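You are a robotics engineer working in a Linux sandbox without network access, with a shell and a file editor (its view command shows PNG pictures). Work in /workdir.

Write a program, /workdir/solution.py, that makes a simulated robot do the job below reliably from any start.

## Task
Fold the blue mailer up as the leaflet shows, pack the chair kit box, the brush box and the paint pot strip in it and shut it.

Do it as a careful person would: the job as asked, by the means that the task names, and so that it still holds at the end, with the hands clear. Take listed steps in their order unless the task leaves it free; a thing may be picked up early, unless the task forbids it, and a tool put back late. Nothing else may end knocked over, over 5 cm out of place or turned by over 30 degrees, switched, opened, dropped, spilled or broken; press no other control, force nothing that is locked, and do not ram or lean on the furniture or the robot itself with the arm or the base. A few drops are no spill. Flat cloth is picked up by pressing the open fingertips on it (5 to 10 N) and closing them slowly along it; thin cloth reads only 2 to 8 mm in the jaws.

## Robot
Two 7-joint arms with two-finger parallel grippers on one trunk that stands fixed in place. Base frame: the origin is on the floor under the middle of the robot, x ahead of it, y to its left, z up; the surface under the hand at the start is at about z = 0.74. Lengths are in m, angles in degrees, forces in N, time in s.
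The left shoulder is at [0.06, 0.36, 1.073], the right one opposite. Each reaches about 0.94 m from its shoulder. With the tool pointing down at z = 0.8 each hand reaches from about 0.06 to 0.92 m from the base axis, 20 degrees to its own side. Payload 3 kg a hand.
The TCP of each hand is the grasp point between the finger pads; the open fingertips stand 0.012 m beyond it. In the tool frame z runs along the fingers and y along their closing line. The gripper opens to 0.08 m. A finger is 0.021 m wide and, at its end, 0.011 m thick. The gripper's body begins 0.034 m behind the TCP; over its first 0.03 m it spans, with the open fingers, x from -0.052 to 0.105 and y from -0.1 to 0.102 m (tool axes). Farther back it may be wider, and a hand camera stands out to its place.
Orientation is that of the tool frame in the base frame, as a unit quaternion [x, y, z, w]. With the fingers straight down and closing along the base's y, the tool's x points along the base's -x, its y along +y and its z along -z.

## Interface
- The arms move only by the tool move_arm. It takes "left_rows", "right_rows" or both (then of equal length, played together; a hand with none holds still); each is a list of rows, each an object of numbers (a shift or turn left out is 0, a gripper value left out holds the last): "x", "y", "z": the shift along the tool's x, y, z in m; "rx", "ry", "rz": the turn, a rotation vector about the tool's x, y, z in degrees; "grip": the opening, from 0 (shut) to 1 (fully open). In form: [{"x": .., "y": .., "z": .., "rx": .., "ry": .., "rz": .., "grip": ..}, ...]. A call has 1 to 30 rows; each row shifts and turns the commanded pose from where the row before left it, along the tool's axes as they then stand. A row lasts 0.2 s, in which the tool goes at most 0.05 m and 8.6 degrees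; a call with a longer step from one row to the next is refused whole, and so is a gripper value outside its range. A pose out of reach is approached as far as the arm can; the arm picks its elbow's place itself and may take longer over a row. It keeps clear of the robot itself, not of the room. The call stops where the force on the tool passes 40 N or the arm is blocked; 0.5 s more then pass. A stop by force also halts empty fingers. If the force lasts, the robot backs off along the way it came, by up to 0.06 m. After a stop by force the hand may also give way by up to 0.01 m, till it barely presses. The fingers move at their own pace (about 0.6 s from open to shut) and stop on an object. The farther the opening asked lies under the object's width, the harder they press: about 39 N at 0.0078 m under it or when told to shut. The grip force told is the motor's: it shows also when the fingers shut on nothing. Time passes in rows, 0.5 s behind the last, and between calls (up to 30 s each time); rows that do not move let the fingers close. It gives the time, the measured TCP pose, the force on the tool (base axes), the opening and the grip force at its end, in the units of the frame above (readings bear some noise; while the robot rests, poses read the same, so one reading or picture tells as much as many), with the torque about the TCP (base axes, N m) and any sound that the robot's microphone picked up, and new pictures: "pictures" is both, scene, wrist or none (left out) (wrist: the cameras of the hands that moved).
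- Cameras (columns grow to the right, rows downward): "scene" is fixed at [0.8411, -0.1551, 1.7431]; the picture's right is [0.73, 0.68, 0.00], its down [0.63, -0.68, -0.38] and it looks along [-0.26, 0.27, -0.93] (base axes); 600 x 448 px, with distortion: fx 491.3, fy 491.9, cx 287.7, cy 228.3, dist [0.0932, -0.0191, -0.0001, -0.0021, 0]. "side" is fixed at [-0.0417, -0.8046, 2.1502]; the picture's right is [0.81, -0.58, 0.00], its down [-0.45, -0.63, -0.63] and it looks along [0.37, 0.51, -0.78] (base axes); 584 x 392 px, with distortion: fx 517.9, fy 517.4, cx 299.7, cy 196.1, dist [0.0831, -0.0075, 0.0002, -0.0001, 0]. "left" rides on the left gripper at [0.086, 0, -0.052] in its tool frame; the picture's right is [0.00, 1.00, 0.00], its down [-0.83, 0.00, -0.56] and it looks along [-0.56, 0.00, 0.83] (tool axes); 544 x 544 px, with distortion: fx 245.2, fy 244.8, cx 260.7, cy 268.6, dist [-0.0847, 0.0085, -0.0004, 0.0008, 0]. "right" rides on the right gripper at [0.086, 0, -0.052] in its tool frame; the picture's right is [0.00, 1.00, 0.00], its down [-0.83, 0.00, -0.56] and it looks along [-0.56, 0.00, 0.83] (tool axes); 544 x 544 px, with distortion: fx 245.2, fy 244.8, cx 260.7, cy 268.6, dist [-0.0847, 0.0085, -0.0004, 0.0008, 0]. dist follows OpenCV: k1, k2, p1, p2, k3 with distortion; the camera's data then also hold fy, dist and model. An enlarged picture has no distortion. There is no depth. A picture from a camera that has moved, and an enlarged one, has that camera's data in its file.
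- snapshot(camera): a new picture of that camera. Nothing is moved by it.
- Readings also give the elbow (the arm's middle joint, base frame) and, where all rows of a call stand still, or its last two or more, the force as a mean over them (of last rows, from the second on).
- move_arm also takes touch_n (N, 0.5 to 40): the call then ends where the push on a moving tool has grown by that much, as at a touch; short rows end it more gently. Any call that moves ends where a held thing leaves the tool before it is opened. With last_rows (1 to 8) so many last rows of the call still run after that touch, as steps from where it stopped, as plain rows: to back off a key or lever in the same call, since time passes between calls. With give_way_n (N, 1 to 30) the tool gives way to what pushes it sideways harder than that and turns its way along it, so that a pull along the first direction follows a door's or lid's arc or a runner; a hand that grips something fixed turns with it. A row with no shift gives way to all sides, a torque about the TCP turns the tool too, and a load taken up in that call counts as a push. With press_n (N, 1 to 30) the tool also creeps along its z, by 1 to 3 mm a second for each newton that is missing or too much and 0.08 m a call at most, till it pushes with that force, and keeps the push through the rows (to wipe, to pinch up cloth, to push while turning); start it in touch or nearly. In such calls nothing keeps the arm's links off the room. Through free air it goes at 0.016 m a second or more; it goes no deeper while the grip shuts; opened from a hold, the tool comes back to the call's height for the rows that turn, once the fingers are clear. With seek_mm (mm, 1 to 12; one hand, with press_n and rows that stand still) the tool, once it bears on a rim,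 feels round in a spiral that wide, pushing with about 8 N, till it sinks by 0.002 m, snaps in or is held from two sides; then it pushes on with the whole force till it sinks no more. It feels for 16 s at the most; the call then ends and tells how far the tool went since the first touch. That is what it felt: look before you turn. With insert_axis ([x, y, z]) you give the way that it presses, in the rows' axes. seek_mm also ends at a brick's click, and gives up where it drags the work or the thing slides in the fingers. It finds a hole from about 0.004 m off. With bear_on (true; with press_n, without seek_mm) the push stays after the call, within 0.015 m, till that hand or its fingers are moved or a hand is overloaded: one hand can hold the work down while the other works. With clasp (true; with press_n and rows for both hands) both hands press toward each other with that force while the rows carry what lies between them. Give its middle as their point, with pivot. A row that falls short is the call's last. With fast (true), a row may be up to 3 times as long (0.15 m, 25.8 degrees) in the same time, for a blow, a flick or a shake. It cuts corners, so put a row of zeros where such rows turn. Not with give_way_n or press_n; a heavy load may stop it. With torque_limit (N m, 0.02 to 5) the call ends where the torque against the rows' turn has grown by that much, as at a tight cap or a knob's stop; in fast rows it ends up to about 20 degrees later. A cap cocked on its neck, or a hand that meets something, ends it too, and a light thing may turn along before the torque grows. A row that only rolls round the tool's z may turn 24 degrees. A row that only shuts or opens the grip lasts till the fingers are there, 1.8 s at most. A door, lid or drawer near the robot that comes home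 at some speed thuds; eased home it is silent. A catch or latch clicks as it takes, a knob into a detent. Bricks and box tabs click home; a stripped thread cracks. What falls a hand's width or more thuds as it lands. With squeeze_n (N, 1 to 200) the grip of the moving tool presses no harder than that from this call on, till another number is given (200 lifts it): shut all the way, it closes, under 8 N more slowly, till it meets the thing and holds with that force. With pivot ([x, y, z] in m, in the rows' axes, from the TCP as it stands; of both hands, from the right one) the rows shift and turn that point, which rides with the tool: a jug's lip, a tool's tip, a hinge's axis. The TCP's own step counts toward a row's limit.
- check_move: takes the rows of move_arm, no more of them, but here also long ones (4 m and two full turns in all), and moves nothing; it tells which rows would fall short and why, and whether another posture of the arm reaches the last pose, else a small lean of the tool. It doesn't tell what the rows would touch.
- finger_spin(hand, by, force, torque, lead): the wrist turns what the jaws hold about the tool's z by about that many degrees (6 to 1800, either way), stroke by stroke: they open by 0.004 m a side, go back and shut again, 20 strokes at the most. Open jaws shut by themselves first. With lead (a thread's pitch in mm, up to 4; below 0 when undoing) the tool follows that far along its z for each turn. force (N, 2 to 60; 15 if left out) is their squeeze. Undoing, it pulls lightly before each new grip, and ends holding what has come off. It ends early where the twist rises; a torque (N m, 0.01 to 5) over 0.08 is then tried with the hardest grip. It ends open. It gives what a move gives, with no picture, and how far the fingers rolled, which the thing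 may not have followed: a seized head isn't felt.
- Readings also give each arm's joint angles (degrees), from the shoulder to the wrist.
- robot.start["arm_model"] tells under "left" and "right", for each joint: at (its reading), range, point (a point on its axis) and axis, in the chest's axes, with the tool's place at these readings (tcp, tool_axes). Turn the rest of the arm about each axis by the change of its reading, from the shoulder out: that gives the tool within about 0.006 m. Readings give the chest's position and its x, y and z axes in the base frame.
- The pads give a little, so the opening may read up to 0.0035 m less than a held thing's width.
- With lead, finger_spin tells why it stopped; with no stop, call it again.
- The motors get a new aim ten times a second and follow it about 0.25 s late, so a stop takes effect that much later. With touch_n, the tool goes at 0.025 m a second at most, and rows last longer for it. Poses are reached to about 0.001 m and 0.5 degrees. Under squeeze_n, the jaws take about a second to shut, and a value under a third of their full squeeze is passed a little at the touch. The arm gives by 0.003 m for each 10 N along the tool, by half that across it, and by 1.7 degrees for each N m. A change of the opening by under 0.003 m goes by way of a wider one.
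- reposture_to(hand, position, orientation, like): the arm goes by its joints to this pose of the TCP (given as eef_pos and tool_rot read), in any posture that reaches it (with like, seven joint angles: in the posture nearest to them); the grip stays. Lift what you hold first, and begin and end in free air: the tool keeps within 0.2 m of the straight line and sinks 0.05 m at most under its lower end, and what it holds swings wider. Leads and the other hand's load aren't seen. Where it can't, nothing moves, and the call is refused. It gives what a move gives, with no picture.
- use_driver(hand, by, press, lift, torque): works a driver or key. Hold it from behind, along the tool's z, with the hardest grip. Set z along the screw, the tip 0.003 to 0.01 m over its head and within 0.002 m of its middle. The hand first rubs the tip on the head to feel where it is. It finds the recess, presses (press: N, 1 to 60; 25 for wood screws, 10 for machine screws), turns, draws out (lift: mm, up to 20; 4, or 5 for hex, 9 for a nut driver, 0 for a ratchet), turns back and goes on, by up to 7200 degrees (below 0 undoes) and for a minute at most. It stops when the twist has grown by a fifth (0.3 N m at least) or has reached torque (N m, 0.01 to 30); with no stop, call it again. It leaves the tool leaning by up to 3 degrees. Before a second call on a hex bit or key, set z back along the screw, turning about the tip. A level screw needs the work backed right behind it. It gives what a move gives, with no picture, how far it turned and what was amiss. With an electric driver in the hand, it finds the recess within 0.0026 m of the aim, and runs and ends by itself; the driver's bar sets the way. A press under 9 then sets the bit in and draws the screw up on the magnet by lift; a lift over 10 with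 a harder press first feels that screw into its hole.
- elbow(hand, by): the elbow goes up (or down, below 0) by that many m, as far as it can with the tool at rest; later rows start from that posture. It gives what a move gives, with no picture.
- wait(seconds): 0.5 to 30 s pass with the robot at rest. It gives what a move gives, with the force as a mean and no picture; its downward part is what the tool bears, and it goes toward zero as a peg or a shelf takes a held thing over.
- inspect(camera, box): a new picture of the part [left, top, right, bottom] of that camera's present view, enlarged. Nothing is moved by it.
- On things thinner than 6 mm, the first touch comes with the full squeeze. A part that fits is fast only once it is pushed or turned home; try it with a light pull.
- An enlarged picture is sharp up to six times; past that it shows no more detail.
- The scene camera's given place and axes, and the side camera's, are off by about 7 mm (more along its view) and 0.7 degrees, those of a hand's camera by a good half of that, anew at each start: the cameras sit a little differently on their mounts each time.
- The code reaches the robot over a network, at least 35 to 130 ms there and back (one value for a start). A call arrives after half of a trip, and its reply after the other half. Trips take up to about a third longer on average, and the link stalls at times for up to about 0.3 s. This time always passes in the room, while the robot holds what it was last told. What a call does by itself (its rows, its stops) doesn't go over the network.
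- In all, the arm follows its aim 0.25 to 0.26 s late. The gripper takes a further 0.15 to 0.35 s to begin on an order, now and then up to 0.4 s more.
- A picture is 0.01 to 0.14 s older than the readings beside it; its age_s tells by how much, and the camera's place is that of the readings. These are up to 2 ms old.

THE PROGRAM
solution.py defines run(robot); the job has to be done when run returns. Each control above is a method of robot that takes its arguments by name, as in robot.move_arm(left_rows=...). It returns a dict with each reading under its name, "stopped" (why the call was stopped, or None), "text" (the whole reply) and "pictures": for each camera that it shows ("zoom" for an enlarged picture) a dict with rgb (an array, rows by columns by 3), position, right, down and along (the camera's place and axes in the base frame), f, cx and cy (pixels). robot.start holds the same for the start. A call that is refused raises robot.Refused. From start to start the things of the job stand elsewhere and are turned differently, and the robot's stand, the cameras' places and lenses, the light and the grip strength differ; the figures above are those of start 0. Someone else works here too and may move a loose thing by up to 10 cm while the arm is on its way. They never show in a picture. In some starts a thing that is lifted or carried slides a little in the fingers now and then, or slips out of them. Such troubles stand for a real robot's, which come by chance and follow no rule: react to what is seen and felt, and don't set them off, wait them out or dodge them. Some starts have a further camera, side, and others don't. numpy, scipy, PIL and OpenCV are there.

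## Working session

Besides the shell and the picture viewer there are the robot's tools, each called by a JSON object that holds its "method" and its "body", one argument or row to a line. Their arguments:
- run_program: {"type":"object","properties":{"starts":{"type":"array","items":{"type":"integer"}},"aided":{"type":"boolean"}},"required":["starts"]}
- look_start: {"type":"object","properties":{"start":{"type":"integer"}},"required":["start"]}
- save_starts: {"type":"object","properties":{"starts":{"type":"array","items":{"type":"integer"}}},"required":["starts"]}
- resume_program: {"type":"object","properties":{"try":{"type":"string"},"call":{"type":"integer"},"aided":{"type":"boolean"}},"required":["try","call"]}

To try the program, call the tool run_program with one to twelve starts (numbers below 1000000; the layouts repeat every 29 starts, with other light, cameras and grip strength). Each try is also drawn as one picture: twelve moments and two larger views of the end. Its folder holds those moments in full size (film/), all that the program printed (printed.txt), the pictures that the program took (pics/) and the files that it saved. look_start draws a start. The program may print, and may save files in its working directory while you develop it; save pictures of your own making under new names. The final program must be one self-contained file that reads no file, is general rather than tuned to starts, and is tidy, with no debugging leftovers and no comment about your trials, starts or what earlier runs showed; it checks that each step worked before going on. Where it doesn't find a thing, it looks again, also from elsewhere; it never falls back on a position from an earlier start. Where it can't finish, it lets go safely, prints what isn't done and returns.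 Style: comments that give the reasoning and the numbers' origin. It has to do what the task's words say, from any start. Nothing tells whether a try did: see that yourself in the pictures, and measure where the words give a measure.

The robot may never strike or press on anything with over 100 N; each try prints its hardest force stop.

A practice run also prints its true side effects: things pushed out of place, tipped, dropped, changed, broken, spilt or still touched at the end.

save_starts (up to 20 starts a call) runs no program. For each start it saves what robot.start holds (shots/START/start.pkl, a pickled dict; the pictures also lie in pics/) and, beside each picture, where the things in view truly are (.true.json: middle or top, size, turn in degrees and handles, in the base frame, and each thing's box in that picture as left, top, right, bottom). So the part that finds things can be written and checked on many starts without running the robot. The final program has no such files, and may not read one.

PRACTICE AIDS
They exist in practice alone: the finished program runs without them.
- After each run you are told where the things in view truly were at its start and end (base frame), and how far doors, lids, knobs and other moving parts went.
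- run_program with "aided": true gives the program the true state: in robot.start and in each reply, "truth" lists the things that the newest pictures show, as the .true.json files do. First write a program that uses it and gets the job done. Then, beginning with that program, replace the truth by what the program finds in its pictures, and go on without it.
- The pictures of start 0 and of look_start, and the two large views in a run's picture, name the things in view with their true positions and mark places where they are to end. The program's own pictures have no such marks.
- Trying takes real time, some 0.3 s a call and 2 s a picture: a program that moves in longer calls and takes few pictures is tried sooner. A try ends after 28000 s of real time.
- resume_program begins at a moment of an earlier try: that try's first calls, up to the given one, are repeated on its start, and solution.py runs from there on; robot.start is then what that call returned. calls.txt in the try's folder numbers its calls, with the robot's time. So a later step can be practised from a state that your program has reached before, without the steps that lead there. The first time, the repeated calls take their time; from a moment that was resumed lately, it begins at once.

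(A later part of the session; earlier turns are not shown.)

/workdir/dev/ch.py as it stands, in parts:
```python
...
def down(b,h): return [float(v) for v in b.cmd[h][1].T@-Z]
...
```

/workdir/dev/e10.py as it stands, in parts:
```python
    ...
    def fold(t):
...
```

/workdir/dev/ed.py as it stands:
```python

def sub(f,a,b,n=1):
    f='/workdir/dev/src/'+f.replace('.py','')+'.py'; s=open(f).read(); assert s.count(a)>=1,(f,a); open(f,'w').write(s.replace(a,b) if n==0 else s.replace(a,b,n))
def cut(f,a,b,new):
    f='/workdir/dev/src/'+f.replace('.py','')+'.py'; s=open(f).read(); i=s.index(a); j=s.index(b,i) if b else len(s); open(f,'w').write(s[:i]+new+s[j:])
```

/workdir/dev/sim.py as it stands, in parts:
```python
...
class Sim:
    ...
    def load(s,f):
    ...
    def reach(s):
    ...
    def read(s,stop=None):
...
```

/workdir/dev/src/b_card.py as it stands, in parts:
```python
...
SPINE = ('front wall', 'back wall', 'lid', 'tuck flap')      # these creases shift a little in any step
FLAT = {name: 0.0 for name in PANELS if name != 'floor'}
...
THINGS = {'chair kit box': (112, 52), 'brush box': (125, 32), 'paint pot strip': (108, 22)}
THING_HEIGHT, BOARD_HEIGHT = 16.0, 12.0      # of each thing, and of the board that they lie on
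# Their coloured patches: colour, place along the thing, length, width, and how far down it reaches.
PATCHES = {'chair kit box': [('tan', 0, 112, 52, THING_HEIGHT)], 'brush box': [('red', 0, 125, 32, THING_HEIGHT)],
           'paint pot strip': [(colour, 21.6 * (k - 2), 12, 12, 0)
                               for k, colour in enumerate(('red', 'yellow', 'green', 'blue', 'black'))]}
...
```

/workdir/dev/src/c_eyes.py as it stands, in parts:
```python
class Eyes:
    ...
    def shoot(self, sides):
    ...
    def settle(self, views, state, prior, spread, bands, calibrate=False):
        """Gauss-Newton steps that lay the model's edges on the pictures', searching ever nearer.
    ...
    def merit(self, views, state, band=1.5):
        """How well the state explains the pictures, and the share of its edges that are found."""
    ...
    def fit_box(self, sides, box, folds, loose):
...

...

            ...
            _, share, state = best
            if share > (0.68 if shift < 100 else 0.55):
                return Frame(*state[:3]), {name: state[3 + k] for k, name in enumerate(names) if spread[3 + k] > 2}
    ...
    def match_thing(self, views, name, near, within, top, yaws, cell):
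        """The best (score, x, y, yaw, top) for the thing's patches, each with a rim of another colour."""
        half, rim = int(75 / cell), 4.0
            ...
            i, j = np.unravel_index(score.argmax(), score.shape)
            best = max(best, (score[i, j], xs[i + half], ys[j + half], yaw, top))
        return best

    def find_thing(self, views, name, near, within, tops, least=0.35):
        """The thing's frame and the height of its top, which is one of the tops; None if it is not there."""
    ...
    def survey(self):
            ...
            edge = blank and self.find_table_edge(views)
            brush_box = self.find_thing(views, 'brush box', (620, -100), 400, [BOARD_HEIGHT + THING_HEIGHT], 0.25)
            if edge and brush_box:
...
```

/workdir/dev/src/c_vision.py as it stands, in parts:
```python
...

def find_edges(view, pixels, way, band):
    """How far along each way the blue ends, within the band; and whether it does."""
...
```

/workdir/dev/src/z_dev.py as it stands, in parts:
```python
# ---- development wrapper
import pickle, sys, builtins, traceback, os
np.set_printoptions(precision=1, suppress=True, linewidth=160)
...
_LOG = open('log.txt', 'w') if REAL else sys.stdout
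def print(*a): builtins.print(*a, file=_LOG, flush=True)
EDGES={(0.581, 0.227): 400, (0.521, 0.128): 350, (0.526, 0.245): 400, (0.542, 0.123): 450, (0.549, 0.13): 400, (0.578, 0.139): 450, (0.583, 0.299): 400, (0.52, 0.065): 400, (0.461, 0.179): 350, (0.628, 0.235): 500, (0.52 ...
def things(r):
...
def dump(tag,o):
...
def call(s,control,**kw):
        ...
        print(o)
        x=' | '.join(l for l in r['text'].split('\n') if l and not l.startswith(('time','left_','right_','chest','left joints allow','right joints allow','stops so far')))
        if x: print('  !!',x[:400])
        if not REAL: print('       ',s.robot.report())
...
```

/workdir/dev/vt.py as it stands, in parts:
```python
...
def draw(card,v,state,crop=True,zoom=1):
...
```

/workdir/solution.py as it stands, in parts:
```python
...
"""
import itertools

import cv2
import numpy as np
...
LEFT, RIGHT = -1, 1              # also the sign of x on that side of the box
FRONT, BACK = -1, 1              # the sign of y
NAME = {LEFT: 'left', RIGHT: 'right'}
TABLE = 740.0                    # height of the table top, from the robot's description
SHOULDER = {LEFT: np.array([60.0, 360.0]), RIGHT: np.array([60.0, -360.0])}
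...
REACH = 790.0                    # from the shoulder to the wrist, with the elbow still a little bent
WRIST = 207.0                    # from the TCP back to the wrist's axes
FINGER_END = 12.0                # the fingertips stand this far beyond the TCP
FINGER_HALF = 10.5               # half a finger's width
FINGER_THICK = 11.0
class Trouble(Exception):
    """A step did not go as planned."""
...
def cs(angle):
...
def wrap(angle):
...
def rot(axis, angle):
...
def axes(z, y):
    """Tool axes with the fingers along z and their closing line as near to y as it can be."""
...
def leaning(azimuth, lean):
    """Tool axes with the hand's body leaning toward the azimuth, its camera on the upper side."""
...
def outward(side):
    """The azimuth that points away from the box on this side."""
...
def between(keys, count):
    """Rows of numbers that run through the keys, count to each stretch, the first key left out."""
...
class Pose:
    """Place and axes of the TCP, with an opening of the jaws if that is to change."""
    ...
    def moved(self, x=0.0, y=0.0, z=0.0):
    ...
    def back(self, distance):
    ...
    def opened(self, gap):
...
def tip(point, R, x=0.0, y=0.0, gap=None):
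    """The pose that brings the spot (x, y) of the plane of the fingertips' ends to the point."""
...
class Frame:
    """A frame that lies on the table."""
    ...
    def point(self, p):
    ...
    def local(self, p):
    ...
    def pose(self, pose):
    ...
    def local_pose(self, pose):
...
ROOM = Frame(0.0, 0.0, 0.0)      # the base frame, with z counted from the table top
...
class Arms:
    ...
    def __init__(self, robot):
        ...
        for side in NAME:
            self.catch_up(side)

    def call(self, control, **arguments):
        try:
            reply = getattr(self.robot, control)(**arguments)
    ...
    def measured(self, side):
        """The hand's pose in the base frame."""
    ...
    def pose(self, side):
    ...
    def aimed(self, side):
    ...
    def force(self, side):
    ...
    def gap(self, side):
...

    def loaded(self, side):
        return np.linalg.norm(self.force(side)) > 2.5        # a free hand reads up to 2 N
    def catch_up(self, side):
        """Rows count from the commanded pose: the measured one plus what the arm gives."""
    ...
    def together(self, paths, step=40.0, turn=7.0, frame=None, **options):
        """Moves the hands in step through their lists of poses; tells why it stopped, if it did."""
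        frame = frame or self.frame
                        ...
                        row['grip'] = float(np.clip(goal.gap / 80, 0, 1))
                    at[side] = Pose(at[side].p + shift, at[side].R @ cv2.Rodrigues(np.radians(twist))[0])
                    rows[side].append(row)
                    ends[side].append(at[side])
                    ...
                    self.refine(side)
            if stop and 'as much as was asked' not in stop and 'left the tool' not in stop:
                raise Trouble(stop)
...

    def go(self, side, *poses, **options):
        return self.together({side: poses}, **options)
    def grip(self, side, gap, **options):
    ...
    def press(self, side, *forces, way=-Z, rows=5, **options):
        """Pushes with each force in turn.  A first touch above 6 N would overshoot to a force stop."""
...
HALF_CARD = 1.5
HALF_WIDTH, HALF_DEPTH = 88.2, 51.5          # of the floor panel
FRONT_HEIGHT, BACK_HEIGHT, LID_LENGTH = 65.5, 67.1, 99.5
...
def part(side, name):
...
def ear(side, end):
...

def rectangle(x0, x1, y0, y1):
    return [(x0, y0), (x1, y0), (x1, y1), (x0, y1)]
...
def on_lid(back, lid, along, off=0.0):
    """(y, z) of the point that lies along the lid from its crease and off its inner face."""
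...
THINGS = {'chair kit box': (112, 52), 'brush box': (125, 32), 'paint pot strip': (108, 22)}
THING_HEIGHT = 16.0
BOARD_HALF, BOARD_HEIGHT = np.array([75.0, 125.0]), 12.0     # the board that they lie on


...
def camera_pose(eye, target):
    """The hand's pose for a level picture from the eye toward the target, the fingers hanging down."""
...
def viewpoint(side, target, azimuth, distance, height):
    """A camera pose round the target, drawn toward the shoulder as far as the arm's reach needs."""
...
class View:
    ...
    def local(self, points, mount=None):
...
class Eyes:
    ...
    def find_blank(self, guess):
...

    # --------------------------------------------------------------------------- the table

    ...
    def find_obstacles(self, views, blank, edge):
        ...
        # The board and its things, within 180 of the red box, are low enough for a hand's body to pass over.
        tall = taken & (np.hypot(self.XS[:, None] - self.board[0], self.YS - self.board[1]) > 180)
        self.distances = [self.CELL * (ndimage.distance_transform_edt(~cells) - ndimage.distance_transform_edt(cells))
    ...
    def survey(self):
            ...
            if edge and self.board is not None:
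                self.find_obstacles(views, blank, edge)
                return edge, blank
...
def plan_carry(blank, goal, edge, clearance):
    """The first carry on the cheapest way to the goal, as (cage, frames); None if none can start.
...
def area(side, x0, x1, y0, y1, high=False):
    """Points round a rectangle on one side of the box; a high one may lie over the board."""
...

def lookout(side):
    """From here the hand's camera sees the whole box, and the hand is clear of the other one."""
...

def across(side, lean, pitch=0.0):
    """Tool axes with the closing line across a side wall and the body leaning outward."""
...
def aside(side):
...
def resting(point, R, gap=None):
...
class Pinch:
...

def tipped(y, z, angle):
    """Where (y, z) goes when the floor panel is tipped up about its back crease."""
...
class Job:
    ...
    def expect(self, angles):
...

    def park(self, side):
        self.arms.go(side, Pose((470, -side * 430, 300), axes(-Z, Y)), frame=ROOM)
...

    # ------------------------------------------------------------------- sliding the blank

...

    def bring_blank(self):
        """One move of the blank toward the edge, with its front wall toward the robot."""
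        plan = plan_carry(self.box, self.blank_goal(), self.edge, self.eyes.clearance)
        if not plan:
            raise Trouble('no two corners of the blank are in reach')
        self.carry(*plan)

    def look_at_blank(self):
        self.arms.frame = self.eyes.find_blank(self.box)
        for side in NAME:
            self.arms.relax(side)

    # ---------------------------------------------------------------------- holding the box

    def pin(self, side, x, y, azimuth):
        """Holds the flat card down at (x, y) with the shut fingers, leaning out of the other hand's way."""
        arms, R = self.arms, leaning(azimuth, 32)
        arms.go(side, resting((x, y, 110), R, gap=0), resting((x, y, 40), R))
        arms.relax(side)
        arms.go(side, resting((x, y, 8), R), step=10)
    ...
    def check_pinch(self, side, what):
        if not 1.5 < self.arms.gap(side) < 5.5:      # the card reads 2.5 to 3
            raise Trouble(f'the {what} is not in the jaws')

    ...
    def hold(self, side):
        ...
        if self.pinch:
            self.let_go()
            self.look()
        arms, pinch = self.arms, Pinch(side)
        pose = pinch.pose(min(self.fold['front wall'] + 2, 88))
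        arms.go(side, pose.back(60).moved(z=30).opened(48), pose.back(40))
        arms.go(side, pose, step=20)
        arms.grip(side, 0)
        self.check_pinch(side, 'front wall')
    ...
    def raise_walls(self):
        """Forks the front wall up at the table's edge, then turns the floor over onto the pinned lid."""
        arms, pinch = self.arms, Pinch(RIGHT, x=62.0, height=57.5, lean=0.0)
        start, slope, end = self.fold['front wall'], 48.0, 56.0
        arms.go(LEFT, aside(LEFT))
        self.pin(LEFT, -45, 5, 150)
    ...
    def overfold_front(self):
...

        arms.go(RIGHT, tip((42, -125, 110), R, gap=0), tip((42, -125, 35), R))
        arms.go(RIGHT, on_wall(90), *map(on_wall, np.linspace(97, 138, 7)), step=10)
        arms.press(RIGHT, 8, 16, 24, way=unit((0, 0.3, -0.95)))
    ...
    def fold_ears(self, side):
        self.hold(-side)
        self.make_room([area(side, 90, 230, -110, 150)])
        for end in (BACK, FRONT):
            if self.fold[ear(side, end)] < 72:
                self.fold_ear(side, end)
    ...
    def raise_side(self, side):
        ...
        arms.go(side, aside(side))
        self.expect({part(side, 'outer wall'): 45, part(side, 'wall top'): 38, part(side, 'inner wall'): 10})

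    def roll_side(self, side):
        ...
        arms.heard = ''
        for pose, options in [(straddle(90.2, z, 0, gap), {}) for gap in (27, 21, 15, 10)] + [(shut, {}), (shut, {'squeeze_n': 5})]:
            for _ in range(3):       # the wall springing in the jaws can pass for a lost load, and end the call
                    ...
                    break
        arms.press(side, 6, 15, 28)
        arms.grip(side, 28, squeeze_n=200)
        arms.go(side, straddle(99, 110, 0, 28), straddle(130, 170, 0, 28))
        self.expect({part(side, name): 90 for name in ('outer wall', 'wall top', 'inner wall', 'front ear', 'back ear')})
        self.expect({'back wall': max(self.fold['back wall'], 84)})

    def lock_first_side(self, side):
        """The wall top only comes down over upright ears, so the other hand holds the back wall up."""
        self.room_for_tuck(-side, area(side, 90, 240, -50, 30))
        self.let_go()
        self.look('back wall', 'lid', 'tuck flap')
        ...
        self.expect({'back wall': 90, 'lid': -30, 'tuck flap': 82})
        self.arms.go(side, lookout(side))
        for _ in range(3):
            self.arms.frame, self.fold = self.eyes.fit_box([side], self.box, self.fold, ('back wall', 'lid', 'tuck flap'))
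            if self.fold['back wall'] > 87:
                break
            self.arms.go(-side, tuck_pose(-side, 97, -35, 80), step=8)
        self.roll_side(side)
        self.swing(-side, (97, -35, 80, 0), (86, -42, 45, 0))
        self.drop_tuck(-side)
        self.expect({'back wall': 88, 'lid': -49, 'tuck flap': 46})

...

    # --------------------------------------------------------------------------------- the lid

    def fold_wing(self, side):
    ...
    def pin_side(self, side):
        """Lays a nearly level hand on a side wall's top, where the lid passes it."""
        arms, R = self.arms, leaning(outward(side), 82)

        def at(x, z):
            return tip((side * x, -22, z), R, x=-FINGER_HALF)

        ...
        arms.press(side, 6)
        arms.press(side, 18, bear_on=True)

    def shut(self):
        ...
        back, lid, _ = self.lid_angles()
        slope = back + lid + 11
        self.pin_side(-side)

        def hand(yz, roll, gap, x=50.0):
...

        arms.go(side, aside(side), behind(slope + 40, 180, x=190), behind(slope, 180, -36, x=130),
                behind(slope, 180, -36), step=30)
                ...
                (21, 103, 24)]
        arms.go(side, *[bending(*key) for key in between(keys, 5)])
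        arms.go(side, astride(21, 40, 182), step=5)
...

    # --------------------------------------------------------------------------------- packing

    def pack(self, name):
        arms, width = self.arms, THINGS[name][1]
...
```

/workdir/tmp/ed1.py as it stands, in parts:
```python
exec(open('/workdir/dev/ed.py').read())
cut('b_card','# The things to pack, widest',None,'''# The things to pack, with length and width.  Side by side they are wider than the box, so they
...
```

```bash
cd /workdir; python3 dev/vt.py <<'E'
exec(open('/workdir/tmp/fb.py').read())
ims=[]
for f in FILES:
    l=pickle.load(open(f,'rb')); e=eyes_for(l); st,known=truth_state(l,e.card); vs=e.shoot(0)
    s2=e.settle(vs,st,st,np.r_[5,5,5,np.ones(len(FLAT))*4],(4,3,2,1.5))
    print(f[15:33],'%.2f %.2f'%(e.merit(vs,st)[1],e.merit(vs,s2)[1]),end=' | ')
    if '181' in f or '305' in f or '307' in f: ims+=[draw(e.card,v,s2,True,1)[40:400,60:420] for v in vs]
cv2.imwrite('/workdir/tmp/s.png',np.vstack([np.hstack(ims[0::2]),np.hstack(ims[1::2])])[...,::-1])
E
```

```text
63_start35/look008 0.88 0.91 | 63_start35/look009 0.85 0.83 | 63_start35/look010 0.86 0.90 | 63_start37/look008 0.90 0.90 | 63_start37/look009 0.74 0.75 | 63_start37/look010 0.91 0.92 | 63_start37/look011 0.80 0.74 | 63_start37/look012 0.53 0.87 | 63_start37/look013 0.19 0.27 | 63_start37/look014 0.21 0.38 | 63_start37/look015 0.18 0.44 | 63_start54/look008 0.93 0.92 | 63_start54/look009 0.74 0.75 | 63_start54/look010 0.89 0.92 | 63_start54/look011 0.70 0.70 | 63_start54/look012 0.49 0.83 | 63_start54/look013 0.18 0.29 | 63_start54/look014 0.19 0.32 | 63_start54/look015 0.17 0.38 | 64_start35/look006 0.91 0.91 | 64_start35/look007 0.83 0.84 | 64_start35/look008 0.79 0.88 | 64_start35/look009 0.64 0.89 | 64_start35/look010 0.74 0.92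 | 64_start35/look011 0.74 0.84 | 64_start37/look006 0.91 0.91 | 64_start37/look007 0.86 0.85 | 64_start37/look008 0.82 0.89 | 64_start37/look009 0.64 0.84 | 64_start37/look010 0.67 0.88 | 64_start37/look011 0.61 0.85 | 64_start40/look010 0.83 0.91 | 64_start40/look011 0.84 0.88 | 64_start40/look012 0.77 0.90 | 64_start40/look013 0.69 0.85 | 64_start40/look014 0.76 0.90 | 64_start40/look015 0.58 0.78 | 64_start54/look008 0.90 0.88 | 64_start54/look009 0.86 0.89 | 64_start54/look010 0.76 0.91 | 64_start54/look011 0.58 0.85 | 64_start54/look012 0.71 0.92 | 64_start54/look013 0.64 0.83 | 65_start35/look006 0.92 0.92 | 65_start35/look007 0.84 0.85 | 65_start35/look008 0.80 0.89 | 65_start35/look009 0.62 0.88 | 65_start35/look010 0.76 0.91 | 65_start35/look011 0.66 0.83 | 65_start53/look008 0.84 0.89 | 65_start53/look009 0.87 0.92 | 65_start53/look010 0.78 0.91 | 65_start53/look011 0.64 0.86 | 65_start53/look012 0.76 0.91 | 65_start53/look013 0.74 0.83 | 65_start54/look006 0.91 0.91 | 65_start54/look007 0.91 0.91 | 65_start54/look008 0.80 0.92 | 65_start54/look009 0.60 0.86 | 65_start54/look010 0.65 0.92 | 65_start54/look011 0.76 0.84 | 68_start54/look001 0.47 0.86 | 70_start54/look152 0.80 0.83 | 70_start54/look153 0.73 0.80 | 72_start54/look177 0.80 0.82 | 72_start54/look178 0.82 0.81 | 72_start54/look179 0.66 0.76 | 72_start54/look180 0.45 0.78 | 72_start54/look181 0.73 0.73 | 72_start54/look191 0.76 0.73 | 72_start54/look192 0.31 0.74 | 72_start54/look193 0.21 0.64 | 74_start54/look305 0.68 0.63 | 74_start54/look306 0.62 0.61 | 74_start54/look307 0.73 0.75 | 
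```

View /workdir/tmp/s.png

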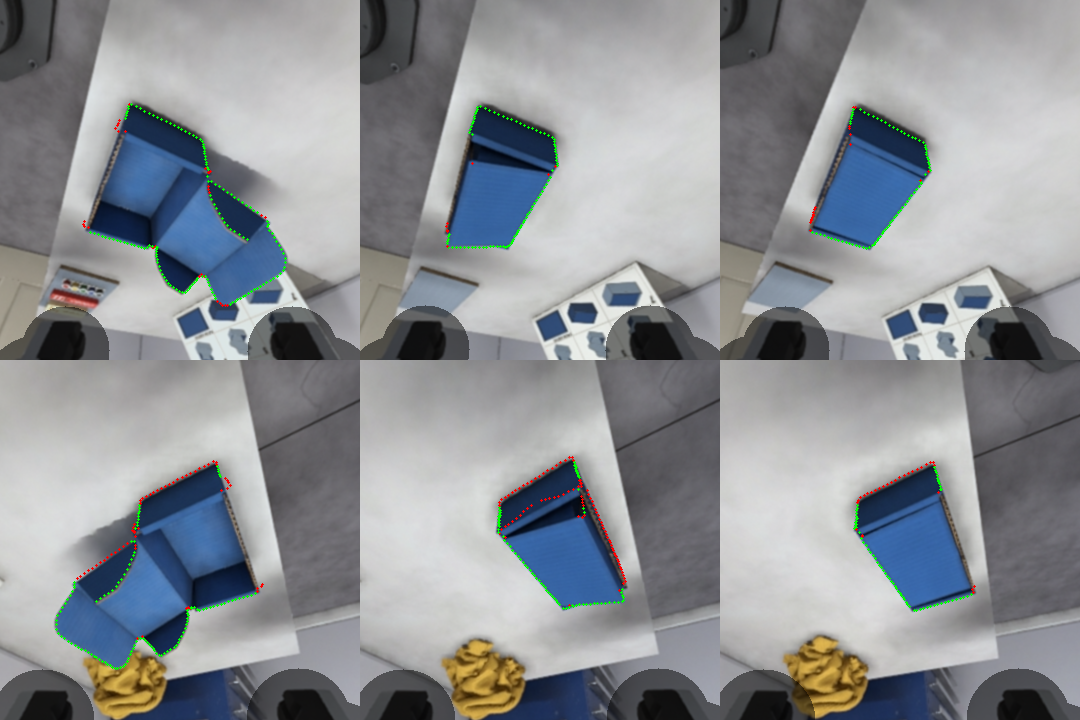

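```bash
cd /workdir; cat > tmp/t2.py <<'E'
exec(open('/workdir/tmp/fb.py').read())
src=open('/workdir/dev/src/c_vision.py').read(); src=src[src.index('def find_edges'):]
L=[pickle.load(open(f,'rb')) for f in FILES if '065_' in f or '/07' in f]
for floor,lim in ((0.08,0.7),(0.04,0.7),(0.02,0.7),(0.04,0.8)):
    exec(src.replace('0.08',str(floor)).replace('0.7 *',f'{lim} *')); S=[];E=[]
    for l in L:
        e=eyes_for(l); st,known=truth_state(l,e.card); vs=e.shoot(0)
        s2=e.settle(vs,st+np.r_[2,-2,1,np.zeros(len(FLAT))],st,np.r_[15,15,15,np.ones(len(FLAT))*4],(8,6,4,4,3,2,1.5)); S.append(e.merit(vs,s2)[1]); E.append((s2-st)[:3])
    print(floor,lim,np.round(np.array(S)[-12:]*100).astype(int),np.mean(S).round(3),np.mean(E,0),np.std(E,0).round(2).tolist())
E
python3 dev/vt.py < tmp/t2.py
```

```text
0.08 0.7 [80 82 81 76 78 72 73 74 80 63 61 75] 0.831 [-0.4  0.2  0. ] [0.39, 0.99, 0.15]
0.04 0.7 [80 82 81 76 78 72 73 74 80 63 61 75] 0.831 [-0.4  0.2  0. ] [0.39, 0.99, 0.15]
0.02 0.7 [80 82 81 76 78 72 73 74 80 63 61 75] 0.831 [-0.4  0.2  0. ] [0.39, 0.99, 0.15]
0.04 0.8 [80 83 85 77 78 74 73 75 80 63 61 75] 0.835 [-0.4  0.2  0. ] [0.39, 0.99, 0.15]
```

```bash
cd /workdir; grep -h "left the tool" runs/0[5-7]*/log.txt runs/0[3-5]*/printed.txt 2>/dev/null | cut -c1-260 | sort | uniq -c | sort -rn | head -8; grep -h -B1 "left the tool" runs/0[6-7]*/log.txt | cut -c1-150 | head -20; grep -h "!!" runs/0[6-7]*/log.txt | sed -E 's/[0-9.-]+/#/g' | cut -c1-200 | sort | uniq -c | sort -rn | head -20
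```

```text
      4     if 'passed its limit' in s.last['stopped'] or 'left the tool' in s.last['stopped']: raise RuntimeError('force stop')
      1   !! stopped in row 5 (left hand): the held thing left the tool; the commanded pose is now the measured one
      1   !! stopped in row 4 (left hand): the held thing left the tool; the commanded pose is now the measured one
      1   !! stopped in row 3 (left hand): the held thing left the tool; the commanded pose is now the measured one
      1    stopped in row 3 (right hand): the held thing left the tool; the commanded pose is now the measured one
      1    stopped in row 3 (left hand): the held thing left the tool; the commanded pose is now the measured one
#188 roll_side L[-84.9,-3.6,39.5] F[0,1,0] g9.2 q[31,25,-10,136,14,19,9]
  !! stopped in row 3 (left hand): the held thing left the tool; the commanded pose is now the measured one
--
#307 shut L[-62.3,-22.4,104.5] F[-2,-2,2] g62.5 q[1,37,-7,127,87,96,11]
  !! stopped in row 5 (left hand): the held thing left the tool; the commanded pose is now the measured one
--
#318  L[-62.0,-9.2,95.3] F[-1,-2,2] g61.9 q[2,40,-8,124,88,96,10]
  !! stopped in row 4 (left hand): the held thing left the tool; the commanded pose is now the measured one
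     15   !! left hand out of reach, approached as far as the arm can: row #
     12   !! stopped in row # (right hand): the force on the tool passed its limit at # N (the readings are from after the stop); the commanded pose is now the measured one
      5   !! right hand out of reach, approached as far as the arm can: row #
      4   !! right hand out of reach, approached as far as the arm can: row # (row #: the arm is stretched; short by # m and # degrees)
      3   !! stopped in row # (left hand): the held thing left the tool; the commanded pose is now the measured one
      2   !! stopped in row # (left hand): the force on the tool passed its limit at # N (the readings are from after the stop); the commanded pose is now the measured one
      2   !! right hand out of reach, approached as far as the arm can: row # (row #: the arm would meet the other arm; short by # m and # degrees)
      2   !! left hand out of reach, approached as far as the arm can: row # (row #: the arm would meet the other arm; short by # m and # degrees)
      2   !! heard: click
```

```bash
cd /workdir; cat > tmp/ed2.py <<'E'
exec(open('/workdir/dev/ed.py').read())
sub('a_base','import itertools\n','import itertools\nimport re\n')
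sub('a_base','"""Moves the hands in step through their lists of poses; tells why it stopped, if it did."""','"""Moves the hands in step through their lists of poses; tells whether a touch has ended the move."""')
cut('a_base',"            if stop and 'as much as was asked' not in stop","    def go(self",'''            if stop and 'left the tool' in stop:     # card that springs in the jaws passes for a lost load
                row = first + max(int((re.findall(r'stopped in row (\\d+)', reply['text']) or [1])[0]) - 1, 1)
                rest = {side: [ROOM.local_pose(end) for end in ends[side][row:]] for side in paths}
                return self.together(rest, step, turn, ROOM, **options)
            if stop and 'as much as was asked' not in stop:
                raise Trouble(stop)
            if short and miss > 4 and 'press_n' not in options:
                raise Trouble('a pose was out of reach')
            if stop:
                return True
        return False

''')
sub('a_base',"at[side].R @ cv2.Rodrigues(np.radians(twist))[0])\n","at[side].R @ cv2.Rodrigues(np.radians(twist))[0], goal.gap)\n")
sub('a_base','''        self.catch_up(side)


    def relax''','''        self.catch_up(side)

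    def relax''')
# ---- eyes
cut('c_eyes','    def find_thing(self','    # --------------------------------------------------------------------------- the table','''    def find_thing(self, views, name, near, within, top, least=0.3):
        """The frame of the thing whose top is that high, or None.  What is not the thing scores 0.2 at most."""
        _, x, y, yaw = self.match_thing(views, name, near, within, top, range(0, 360 if PATCHES[name][1:] else 180, 6), 3.0)
        score, x, y, yaw = self.match_thing(views, name, (x, y), 6, top, yaw + np.arange(-5, 6), 1.0)
        return Frame(x, y, yaw) if score > least else None

    def top_at(self, thing):
        """The height of the top of a thing that lies there: on the board, or beside it."""
        return THING_HEIGHT + BOARD_HEIGHT * (abs(self.board.local(thing.origin)[:2]) < BOARD_HALF).all()

''')
sub('c_eyes','(score, x, y, yaw, top)','(score, x, y, yaw)')
sub('c_eyes','ys[j + half], yaw, top))','ys[j + half], yaw))')
cut('c_eyes',"            brush_box = self.find_thing","                self.find_obstacles",'''            self.board = self.find_thing(views, 'brush box', (620, -100), 400, BOARD_HEIGHT + THING_HEIGHT)
            if edge and self.board:      # the brush box lies in the board's middle
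''')
sub('c_eyes',"self.XS[:, None] - self.board[0], self.YS - self.board[1]","self.XS[:, None] - self.board.x, self.YS - self.board.y")
sub('c_eyes',"if share > (0.68 if shift < 100 else 0.55):","if share > 0.57:     # a good fit finds 0.6 of a shut box's edges, 0.9 of an open one's")
sub('b_card',"THING_HEIGHT, BOARD_HEIGHT = 16.0, 12.0      # of each thing, and of the board that they lie on\n","THING_HEIGHT = 16.0\nBOARD_HALF, BOARD_HEIGHT = (75.0, 125.0), 12.0       # the board that they lie on\n")
# ---- job
cut('e_job','def lookout(side):','def across(','''def lookout(side, shift=(0, 0, 0)):
    """From here the hand's camera sees the whole box, and the hand is clear of the other one."""
    return camera_pose(np.array([side * 227.0, -66.0, 320.0]) + shift, np.array([0.0, 50.0, 115.0]))


''')
cut('e_job','    def park(self, side):','    # ------------------------------------------------------------------- sliding','''    def look(self, *loose, was=None):
        """Measures the box's place and the loose creases, which may also still be as they were."""
        arms = self.arms
        folds = [self.fold] + ([{**self.fold, **{name: was[name] for name in loose}}] if was else [])
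        for shift in ((0, 0, 0), (0, -50, 30), (0, 60, 30)):
            free = [side for side in NAME if not self.pinch or self.pinch.side != side]
            arms.together({side: [lookout(side, shift).opened(80)] for side in free})
            for side in free:
                arms.relax(side)
            fit = self.eyes.fit_box(free, self.box, folds, loose)
            if fit:
                arms.frame = fit[0]
                self.fold.update(fit[1])
                if self.pinch:
                    self.pinch.x = abs(arms.pose(self.pinch.side).p[0])
                return
            self.let_go()
        raise Trouble('the box is not to be seen')

    def withdraw(self):
        """After trouble: sets down or lets go what the hands hold, and takes them away along their fingers."""
        arms = self.arms
        for side in sorted(NAME, key=lambda side: bool(self.pinch) and self.pinch.side == side):
            with contextlib.suppress(Trouble):
                arms.catch_up(side)
                if arms.holds_thing(side):
                    arms.go(side, arms.aimed(side).moved(z=20 - arms.aimed(side).p[2]), step=10, touch_n=5)
                    arms.grip(side, arms.gap(side) + 12)
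                elif self.pinch and self.pinch.side == side and arms.holds_card(side):
                    self.let_go()
                arms.grip(side, 32 if 1.5 < arms.gap(side) < 12 else None, squeeze_n=200)
            with contextlib.suppress(Trouble):
                if arms.aimed(side).p[2] < 200:
                    clear = arms.aimed(side).back(70)
                    arms.go(side, clear, clear.moved(z=max(200 - clear.p[2], 0)), step=20)
        if self.pinch:
            self.pinch = None
            self.expect({'front wall': self.front_at_rest})

    def attempt(self, what, act, loose, done, tries=3):
        """Does a step till a look at the creases that it moves shows that it has worked."""
        for _ in range(tries):
            was = dict(self.fold)
            try:
                act()
            except Trouble as trouble:
                print(f'Trying to {what}: {trouble}.')
                self.withdraw()
                with contextlib.suppress(Trouble):
                    self.arms.together({side: [aside(side)] for side in NAME})
            self.look(*loose, was=was)
            if done():
                return
        raise Trouble(f'{tries} tries to {what} have failed')

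    def folded(self, least, *creases):
        return all(self.fold[name] > least for name in creases)

''')
sub('a_base','import itertools\n','import contextlib\nimport itertools\n')
sub('a_base','''    def loaded(self, side):''','''    def holds_card(self, side):
        return 1.5 < self.gap(side) < 5.5        # the card reads 2.5 to 3

    def holds_thing(self, side):
        return self.gap(side) > 14 and self.reading[NAME[side] + '_grasp_force'] > 15 and self.measured(side).R[2, 2] < -0.95

    def loaded(self, side):''')
sub('e_job',"        if not 1.5 < self.arms.gap(side) < 5.5:      # the card reads 2.5 to 3\n","        if not self.arms.holds_card(side):\n")
cut('e_job','    def bring_blank(self):','    # ---------------------------------------------------------------------- holding','''    def bring_blank(self):
        """Slides the blank to the table's edge, with its front wall toward the robot."""
        for _ in range(9):
            if self.blank_at_edge():
                return
            plan = plan_carry(self.box, self.blank_goal(), self.edge, self.eyes.clearance)
            if not plan:
                raise Trouble('no two corners of the blank are in reach')
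            try:
                self.carry(*plan)
            except Trouble as trouble:
                print(f'Sliding the blank: {trouble}.')
                self.withdraw()
            self.arms.frame = self.eyes.find_blank(self.box)
            for side in NAME:
                self.arms.relax(side)
        raise Trouble('the blank does not come to the edge')

''')
sub('e_job','''            self.let_go()
            self.look()
        arms, pinch = self.arms, Pinch(side)
''','''            self.let_go()
            self.look()
        if self.fold['front wall'] < 60:         # too low for the hand's body
            self.overfold_front()
            self.look('front wall', 'back wall')
        arms, pinch = self.arms, Pinch(side)
''')
sub('e_job','''        arms, pinch = self.arms, Pinch(RIGHT, x=62.0, height=57.5, lean=0.0)
        start, slope, end = self.fold['front wall'], 48.0, 56.0
''','''        self.let_go()
        self.bring_blank()
        arms, pinch = self.arms, Pinch(RIGHT, x=62.0, height=57.5, lean=0.0)
        start, slope, end = self.fold['front wall'], 48.0, 56.0
''')
sub('e_job',"""        arms.go(RIGHT, tip((42, -125, 110), R, gap=0), tip((42, -125, 35), R))
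        arms.go(RIGHT, on_wall(90),""","""        c, s = cs(min(self.fold['front wall'], 48))
        under = tip((42, -HALF_DEPTH - FRONT_HEIGHT * c - 30, FRONT_HEIGHT * s - 13), R)
        arms.go(RIGHT, under.moved(z=75).opened(0), under)
        arms.go(RIGHT, on_wall(90),""")
cut('e_job',"        for pose, options in [(straddle(90.2","        arms.press(side, 6, 15, 28)",'''        for gap in (27, 21, 15, 10):
            arms.go(side, *[straddle(90.2, z, 0, gap)] * 3)
        arms.go(side, shut, shut, shut)
        arms.go(side, shut, shut, shut, squeeze_n=5)
''')
sub('e_job','''        self.expect({part(side, name): 90 for name in ('outer wall', 'wall top', 'inner wall', 'front ear', 'back ear')})
''','''        self.expect({name: 90 for name in (*side_wall(side), ear(side, FRONT), ear(side, BACK))})
''')
sub('e_job',"""        self.expect({part(side, 'outer wall'): 45, part(side, 'wall top'): 38, part(side, 'inner wall'): 10})
""","""        self.expect(dict(zip(side_wall(side), (45, 38, 10))))
""")
sub('b_card','def rectangle(','''def side_wall(side):
    return tuple(part(side, name) for name in ('outer wall', 'wall top', 'inner wall'))


def rectangle(''')
cut('e_job',"        self.arms.go(side, lookout(side))\n        for _ in range(3):","        self.roll_side(side)\n        self.swing",'''        self.arms.go(side, lookout(side))
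        for _ in range(3):
            fit = self.eyes.fit_box([side], self.box, [self.fold], ('back wall', 'lid', 'tuck flap'))
            if not fit:
                raise Trouble('the held box is not to be seen')
            self.arms.frame = fit[0]
            if fit[1]['back wall'] > 86:
                break
            self.arms.go(-side, tuck_pose(-side, 97, -35, 80), step=8)
''')
sub('e_job','''        self.room_for_tuck(-side, area(side, 90, 240, -50, 30))
''','''        self.hold(-side)
        self.room_for_tuck(-side, area(side, 90, 240, -50, 30))
''')
sub('e_job','''    # --------------------------------------------------------------------------------- the lid
''','''    def build_side(self, side, lock):
        ears, wall = (ear(side, BACK), ear(side, FRONT)), side_wall(side)
        self.attempt(f'fold the {NAME[side]} ears in', lambda: self.fold_ears(side), ('back wall', *ears),
                     lambda: self.folded(70, *ears))
        self.attempt(f'raise the {NAME[side]} wall', lambda: self.raise_side(side), wall, lambda: self.folded(30, wall[0]))
        try:
            self.attempt(f'lock the {NAME[side]} wall', lambda: lock(side), ('back wall', 'lid', *wall),
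                         lambda: self.folded(80, wall[0]) and 'click' in self.arms.heard)
        except Trouble:          # a wall that stays upright by itself is locked, even if no click was heard
            if not self.folded(80, wall[0]):
                raise
        self.expect({name: 90 for name in wall})

    # --------------------------------------------------------------------------------- the lid
''')
sub('e_job',"if self.fold[ear(side, end)] < 72:","if not self.folded(70, ear(side, end)):")
sub('e_job',"arms, R = self.arms, leaning(outward(side), 82)","arms, R = self.arms, leaning(outward(side), 86)")
sub('e_job',"tip((side * x, -22, z), R, x=-FINGER_HALF)","tip((side * x, -34, z), R, x=-FINGER_HALF)")
sub('e_job',"arms.press(side, 18, bear_on=True)","arms.press(side, 22, bear_on=True)")
sub('e_job',"""        slope = back + lid + 11
        self.pin_side(-side)
""","""        back, slope = min(back, 86), min(back + lid + 11, 105)
        self.pin_side(-side)
""")
sub('e_job',"behind(slope + 40, 180, x=190)","behind(min(slope + 40, 105), 180, -36 * (slope > 65) - 15 * (slope <= 65), x=190)")
cut('e_job',"        arms.go(side, *[bending(*key) for key in between(keys, 5)])","    # --------------------------------------------------------------------------------- packing",'''        arms.go(side, *[bending(*key) for key in between(keys[:6], 5)])
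        for key in between(keys[5:], 2):
            arms.go(side, bending(*key), step=3)
            if arms.force(side)[2] > 12:
                raise Trouble('the tuck has come down on something')
        here = arms.aimed(side).moved(y=-9)
        arms.go(side, here.opened(80), here, here, here.moved(z=50), here.back(100).moved(z=100), aside(side))
        self.lift_off(-side, 100)
        self.expect({'back wall': 88, 'lid': 72, 'tuck flap': 103, 'front wall': 85})

    def press_lid(self):
        """Presses the tucked lid down to level, and feels whether it stays there."""
        arms, R = self.arms, across(LEFT, 10)

        def at(opening):
            return resting((0, *on_lid(88, 92 - opening, 84, -HALF_CARD)), R)

        arms.go(LEFT, at(32).moved(z=50).opened(0), at(32))
        arms.go(LEFT, *map(at, np.linspace(28, -1.5, 10)), touch_n=20)
        arms.go(LEFT, at(8), step=5)
        arms.go(LEFT, at(-1.5), step=1.5, touch_n=1.5)
        height = arms.pose(LEFT).p[2] - at(0).p[2]
        arms.go(LEFT, at(0).moved(z=100))
        self.expect({'back wall': 90, 'lid': 90 - height / 1.5, 'tuck flap': 88})
        return height < 4

    def close(self):
        for _ in range(3):
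            if not self.folded(55, 'lid'):
                self.attempt('tuck the lid in', self.shut, ('lid', 'tuck flap'), lambda: self.folded(55, 'lid'))
            try:
                level = self.press_lid()
            except Trouble as trouble:
                print(f'Pressing the lid: {trouble}.')
                self.withdraw()
                level = False
            self.look('lid', 'tuck flap')
            if level and self.folded(70, 'lid'):
                return
        raise Trouble('the lid does not stay down')

''')
cut('e_job',"    def pack(self, name):",None,'''    def search(self, name):
        """Looks for the thing on the board, and then from elsewhere and farther round."""
        board, box = ROOM.local(self.eyes.board.origin), ROOM.local(self.box.point((130, -60, 0)))
        for target, azimuth, within in ((board, -150, 210), (board, -80, 300), ((board + box) / 2, -170, 300), (box, -120, 300)):
            self.arms.go(RIGHT, viewpoint(RIGHT, target, azimuth, 110, 290).opened(80), frame=ROOM)
            self.arms.relax(RIGHT)
            thing = self.eyes.find_thing(self.eyes.shoot([RIGHT]), name, target[:2], within, THING_HEIGHT + BOARD_HEIGHT / 2)
            if thing and (abs(self.box.local(thing.origin)[:2]) > (HALF_WIDTH, HALF_DEPTH)).any():
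                return thing
        raise Trouble(f'the {name} is not to be seen')

    def close_in(self, name, thing):
        """Hovers over the thing till it lies where it was last seen: someone may move it while the hand comes.

        Gives its frame and the room on either side of it.
        """
        arms, eyes, others = self.arms, self.eyes, {}
        for height in (95, 50, 50, 50, 50):
            top = eyes.top_at(thing)
            above = grasp_pose(thing, 0, top + height)
            arms.go(RIGHT, above.moved(z=max(arms.aimed(RIGHT).p[2] - above.p[2], 0) / 2).opened(80), above, frame=ROOM)
            views, last = eyes.shoot([RIGHT]), thing
            thing = eyes.find_thing(views, name, last.origin[:2], 120, top)
            if not thing:
                raise Trouble(f'the {name} has gone out of sight')
            for other in list(THINGS)[list(THINGS).index(name) + 1:]:
                others[other] = eyes.find_thing(views, other, thing.origin[:2], 120, top) or others.get(other)
            if height < 95 and np.linalg.norm(thing.origin - last.origin) < 6 and eyes.top_at(thing) == top:
                break
        room = {}
        for way in (-1, 1):
            room[way] = 80.0
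            for other, frame in others.items():
                half = np.array(THINGS[other]) / 2
                corners = [(x, y, 0) for x, y in rectangle(-half[0], half[0], -half[1], half[1])]
                for x, y, _ in thing.local(frame.point(between(corners + corners[:1], 20))) if frame else []:
                    if abs(x) < FINGER_HALF + 6 and way * y > 0:
                        room[way] = min(room[way], way * y - THINGS[name][1] / 2)
        return thing, room

    def pick(self, name):
        """Grips the thing across its middle; gives the turn of the hand against it and the TCP's height over its foot."""
        arms, width = self.arms, THINGS[name][1]
        thing, room = self.close_in(name, self.search(name))
        top = self.eyes.top_at(thing)
        tight = min(room, key=room.get)
        if room[tight] < FINGER_THICK + 2:       # no room for a finger: the shut fingertips drag it aside
            arms.go(RIGHT, grasp_pose(thing, 0, top + 30).opened(0), grasp_pose(thing, 0, top + 16), frame=ROOM)
            arms.press(RIGHT, 6)
            z = arms.aimed(RIGHT).p[2]
            arms.go(RIGHT, grasp_pose(thing, -tight * 20, z), grasp_pose(thing, -tight * 20, z + 40), step=5, frame=ROOM)
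            raise Trouble(f'the {name} lay too near to another thing')
        play = {way: min((room[way] - FINGER_THICK) / 2, 9) for way in room}
        grasp = grasp_pose(thing, (play[1] - play[-1]) / 2, top + 3)
        arms.go(RIGHT, *[grasp.moved(z=22).opened(width + play[1] + play[-1])] * 2, frame=ROOM)
        arms.go(RIGHT, grasp, step=10, touch_n=8, frame=ROOM)
        height = arms.pose(RIGHT).p[2] - top
        if height > FINGER_END - 4:
            raise Trouble('a finger came down on something')
        arms.grip(RIGHT, 0)
        if abs(arms.gap(RIGHT) - width + 2) > 5:
            raise Trouble(f'the {name} is not in the jaws')
        arms.go(RIGHT, grasp.moved(z=30), grasp.moved(z=110 - grasp.p[2]), step=15, frame=ROOM)
        return axes(-Z, grasp.R[:, 1]).T @ grasp.R, height + THING_HEIGHT

    def put_in(self, name, floor, tilt, height):
        """Carries the gripped thing round the lid's wing and lowers it in the box, onto what is that high."""
        arms, eyes, R = self.arms, self.eyes, axes(-Z, -Y) @ tilt
        arms.go(RIGHT, Pose((230, -60, 110), R), step=25)
        if not arms.holds_thing(RIGHT):
            raise Trouble(f'the {name} has slipped out')
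        # It may have slid along the pads, and the box may have been moved.
        hand = arms.measured(RIGHT).p
        held = eyes.find_thing(eyes.shoot([RIGHT]), name, hand[:2], 24, hand[2] - TABLE - height + THING_HEIGHT, 0.2)
        slid = (held.origin - hand) @ self.box.R[:, 0] if held else 0.0
        fit = eyes.fit_box([LEFT], self.box, [self.fold], ())
        if fit and np.linalg.norm(fit[0].origin - self.box.origin) > 5:
            arms.frame = fit[0]
        x = -slid if abs(slid) > 3 else 0.0
        arms.go(RIGHT, Pose((x, -60, 110), R), Pose((x, 2, 110), R), step=25)
        if not arms.holds_thing(RIGHT):
            raise Trouble(f'the {name} has slipped out')
        # Under 46, the hand's body would meet the lid.
        arms.go(RIGHT, Pose((x, 2, max(46, floor + height + 1)), R), step=10, touch_n=8)
        if arms.pose(RIGHT).p[2] > 70 + height - 4:
            raise Trouble(f'the {name} has come down on a wall')
        arms.grip(RIGHT, THINGS[name][1] + 10)
        arms.go(RIGHT, Pose((x, 2, 110), R), step=20)

    def is_packed(self, name, floor):
        """Whether the thing lies in the box, clear of where the lid's wings come down."""
        self.arms.go(RIGHT, Pose((0, -20, 200), axes(-Z, -Y), 80), step=30)
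        thing = self.eyes.find_thing(self.eyes.shoot([RIGHT]), name, self.box.origin[:2], 45, floor + THING_HEIGHT)
        return bool(thing) and (abs(self.box.local(thing.origin)[:2]) < (30, 42)).all()

    def pack(self, name):
        floor = 2 * HALF_CARD + THING_HEIGHT * list(THINGS).index(name)
        for _ in range(5):
            try:
                self.put_in(name, floor, *self.pick(name))
            except Trouble as trouble:
                print(f'Packing: {trouble}.')
                self.withdraw()
            if self.is_packed(name, floor):
                return
        raise Trouble(f'5 tries to pack the {name} have failed')

    def get_ready_to_pack(self):
        self.hold(LEFT)
        self.make_room([area(LEFT, 90, 300, 0, 240), area(RIGHT, 90, 165, -60, 220), area(RIGHT, 90, 300, -90, 20, high=True)],
                       [(RIGHT, Pose((0, 0, 46), axes(-Z, Y)))])
        self.let_go()

    # ------------------------------------------------------------------------------ the whole

    def start(self):
        self.edge, self.arms.frame = self.eyes.survey()
        self.attempt('raise the front and back walls', self.raise_walls, ('front wall', 'back wall'),
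                     lambda: self.folded(35, 'back wall'))

    def set_walls(self):
        self.attempt('crease the lid', self.crease_lid, SPINE[1:],
                     lambda: self.folded(50, 'back wall') and self.fold['lid'] < -30 and self.folded(25, 'tuck flap'))
        self.attempt('fold the front wall', self.overfold_front, SPINE[:2], lambda: self.folded(74, 'front wall'))

    def fold_wings(self):
        for side in (LEFT, RIGHT):
            wing = part(side, 'lid wing')
            self.attempt(f'fold the {wing}', lambda: self.fold_wing(side), ('lid', wing), lambda: self.folded(80, wing))

    def pack_all(self):
        self.attempt('make room for packing', self.get_ready_to_pack, (), lambda: not self.pinch)
        self.arms.go(LEFT, lookout(LEFT, (-110, 0, 0)))
        for name in THINGS:
            self.pack(name)
        self.look()

    def work(self):
        steps = [('raising the front and back walls', self.start),
                 ('setting them upright', self.set_walls),
                 ('the right ears and side wall', lambda: self.build_side(RIGHT, self.lock_first_side)),
                 ('the left ears and side wall', lambda: self.build_side(LEFT, self.lock_second_side)),
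                 ("the lid's wings", self.fold_wings),
                 ('packing the three things', self.pack_all),
                 ('shutting the lid', self.close)]
        for k, (_, step) in enumerate(steps):
            try:
                step()
            except Trouble as trouble:
                self.withdraw()
                print(f'Stopped, as {trouble}.  Not done: ' + '; '.join(what for what, _ in steps[k:]) + '.')
                return
        print('The mailer is folded, packed and shut.')


def run(robot):
    Job(robot).work()
''')
sub('e_job','def tipped(y, z, angle):','''def grasp_pose(thing, y, z):
    """Jaws across the thing, y off its middle and z over the table; leaning if it lies beyond the arm's reach."""
    p = ROOM.local(thing.point((0, y, z)))
    out = p[:2] - SHOULDER[RIGHT]
    lean = np.degrees(np.arcsin(np.clip((np.linalg.norm(out) + 5 - REACH) / WRIST, 0, 0.25)))
    return Pose(p, rot((out[1], -out[0], 0), lean) @ rot(Z, (thing.yaw + 45) % 180 - 45) @ axes(-Z, Y))


def tipped(y, z, angle):''')
E
python3 tmp/ed2.py; cat > dev/src/c_spy.py <<'E'

_Eyes=Eyes
def _short(n): return ''.join(w[0] for w in n.split()).upper()
class Eyes(_Eyes):
    def __init__(s,arms): _Eyes.__init__(s,arms); s.T={}; s.now={}
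    def shoot(s,sides):
        a=s.arms; pics={}; T={}; real=a.call
        def call(control,**kw):
            r=real(control,**kw); T.update(things(r)); pics[{'left':LEFT,'right':RIGHT}[kw['camera']]]=r['pictures'][kw['camera']]; return r
        a.call=call
        try: vs=_Eyes.shoot(s,sides)
        finally: del a.call
        s.T.update(T); s.now=T; f=sys._getframe(1); L=f.f_locals
        more=((L['box'].x,L['box'].y,L['box'].yaw),[dict(x) for x in L['folds']],L['loose']) if f.f_code.co_name=='fit_box' else ()
        dump(f.f_code.co_name,dict(pics=pics,truth=T,reading={k:v for k,v in a.reading.items() if k.startswith(('left_','right_'))},more=more,mounts=dict(s.mounts),white=dict(s.white)))
        return vs
    def survey(s):
        r=_Eyes.survey(s); print('SURVEY edge %.0f at %.0f %.0f %.0f'%(r[0],r[1].x,r[1].y,r[1].yaw),'board %.0f %.0f %.0f'%(s.board.x,s.board.y,s.board.yaw)); return r
    def blank_still_at(s,B):
        r=_Eyes.blank_still_at(s,B)
        if not r: print('  !! blank not still')
        return r
    def fit_box(s,sides,box,folds,loose):
        t=time.process_time(); r=_Eyes.fit_box(s,sides,box,folds,loose); t=time.process_time()-t
        if not r: print('  !! FIT none %.0fs'%t); return r
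        m=s.now.get('blue mailer'); o='FIT %.0fs %.0f %.0f %.1f'%(t,r[0].x,r[0].y,r[0].yaw); bad=False
        if m: e=np.array([r[0].x-1000*m['centre'][0],r[0].y-1000*m['centre'][1],wrap(r[0].yaw-m['yaw'])]); o+=f' err {e}'; bad=abs(e).max()>3.5
        for n,a in r[1].items():
            t=s.now.get('blue mailer '+n); o+=f' {_short(n)}={a:.0f}'+(f"({t['now']:.0f})" if t else '')
            if t and abs(t['now']-a)>10 and 'top' not in n and 'inner' not in n: bad=True
        print(('  !! ' if bad else '')+o); return r
    def match_thing(s,*a):
        r=_Eyes.match_thing(s,*a); s.score=r[0]; return r
    def find_thing(s,views,name,near,within,top,*a):
        r=_Eyes.find_thing(s,views,name,near,within,top,*a); t=s.now.get(name); o=f'THING {sys._getframe(1).f_code.co_name} {name} {s.score:.2f}'
        if r and t: o+=f" err {-r.local(1000*np.array(t['centre']))[:2]} {(r.yaw-t['yaw']+90)%180-90:.0f} z{top-(1000*t['centre'][2]-732):.0f}"
        if t: o+=f" inbox {s.arms.frame.local(1000*np.array(t['centre']))} {wrap(t['yaw']-s.arms.frame.yaw):.0f} tilt {t['tilt']}"
        print(o+('' if r else ' NONE')); return r
E
sed -i 's/^import pickle, sys, builtins, traceback, os/import pickle, sys, builtins, traceback, os, time/' dev/src/z_dev.py
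python3 - <<'E'
s=open('/workdir/dev/src/z_dev.py').read()
s=s.replace("def print(*a): builtins.print(*a, file=_LOG, flush=True)","def print(*a): builtins.print(*(('  !! SAID',) if sys._getframe(1).f_code.co_name in ('attempt','bring_blank','close','pack','work') else ()),*a, file=_LOG, flush=True)")
s=s.replace("""x=' | '.join(l for l in r['text'].split('\\n') if l and not l.startswith(('time',""","""x=' | '.join(l for l in r['text'].split('\\n') if l and not (control=='elbow' and 'out of reach' in l) and not l.startswith(('time',""")
open('/workdir/dev/src/z_dev.py','w').write(s)
E
dev/build vision; python3 -m pyflakes solution.py | head; grep -n "as much as" runs/072*/log.txt runs/05[5-7]*/printed.txt | head -2 | cut -c1-300
```

```text
python3.13: No module named pyflakes
```

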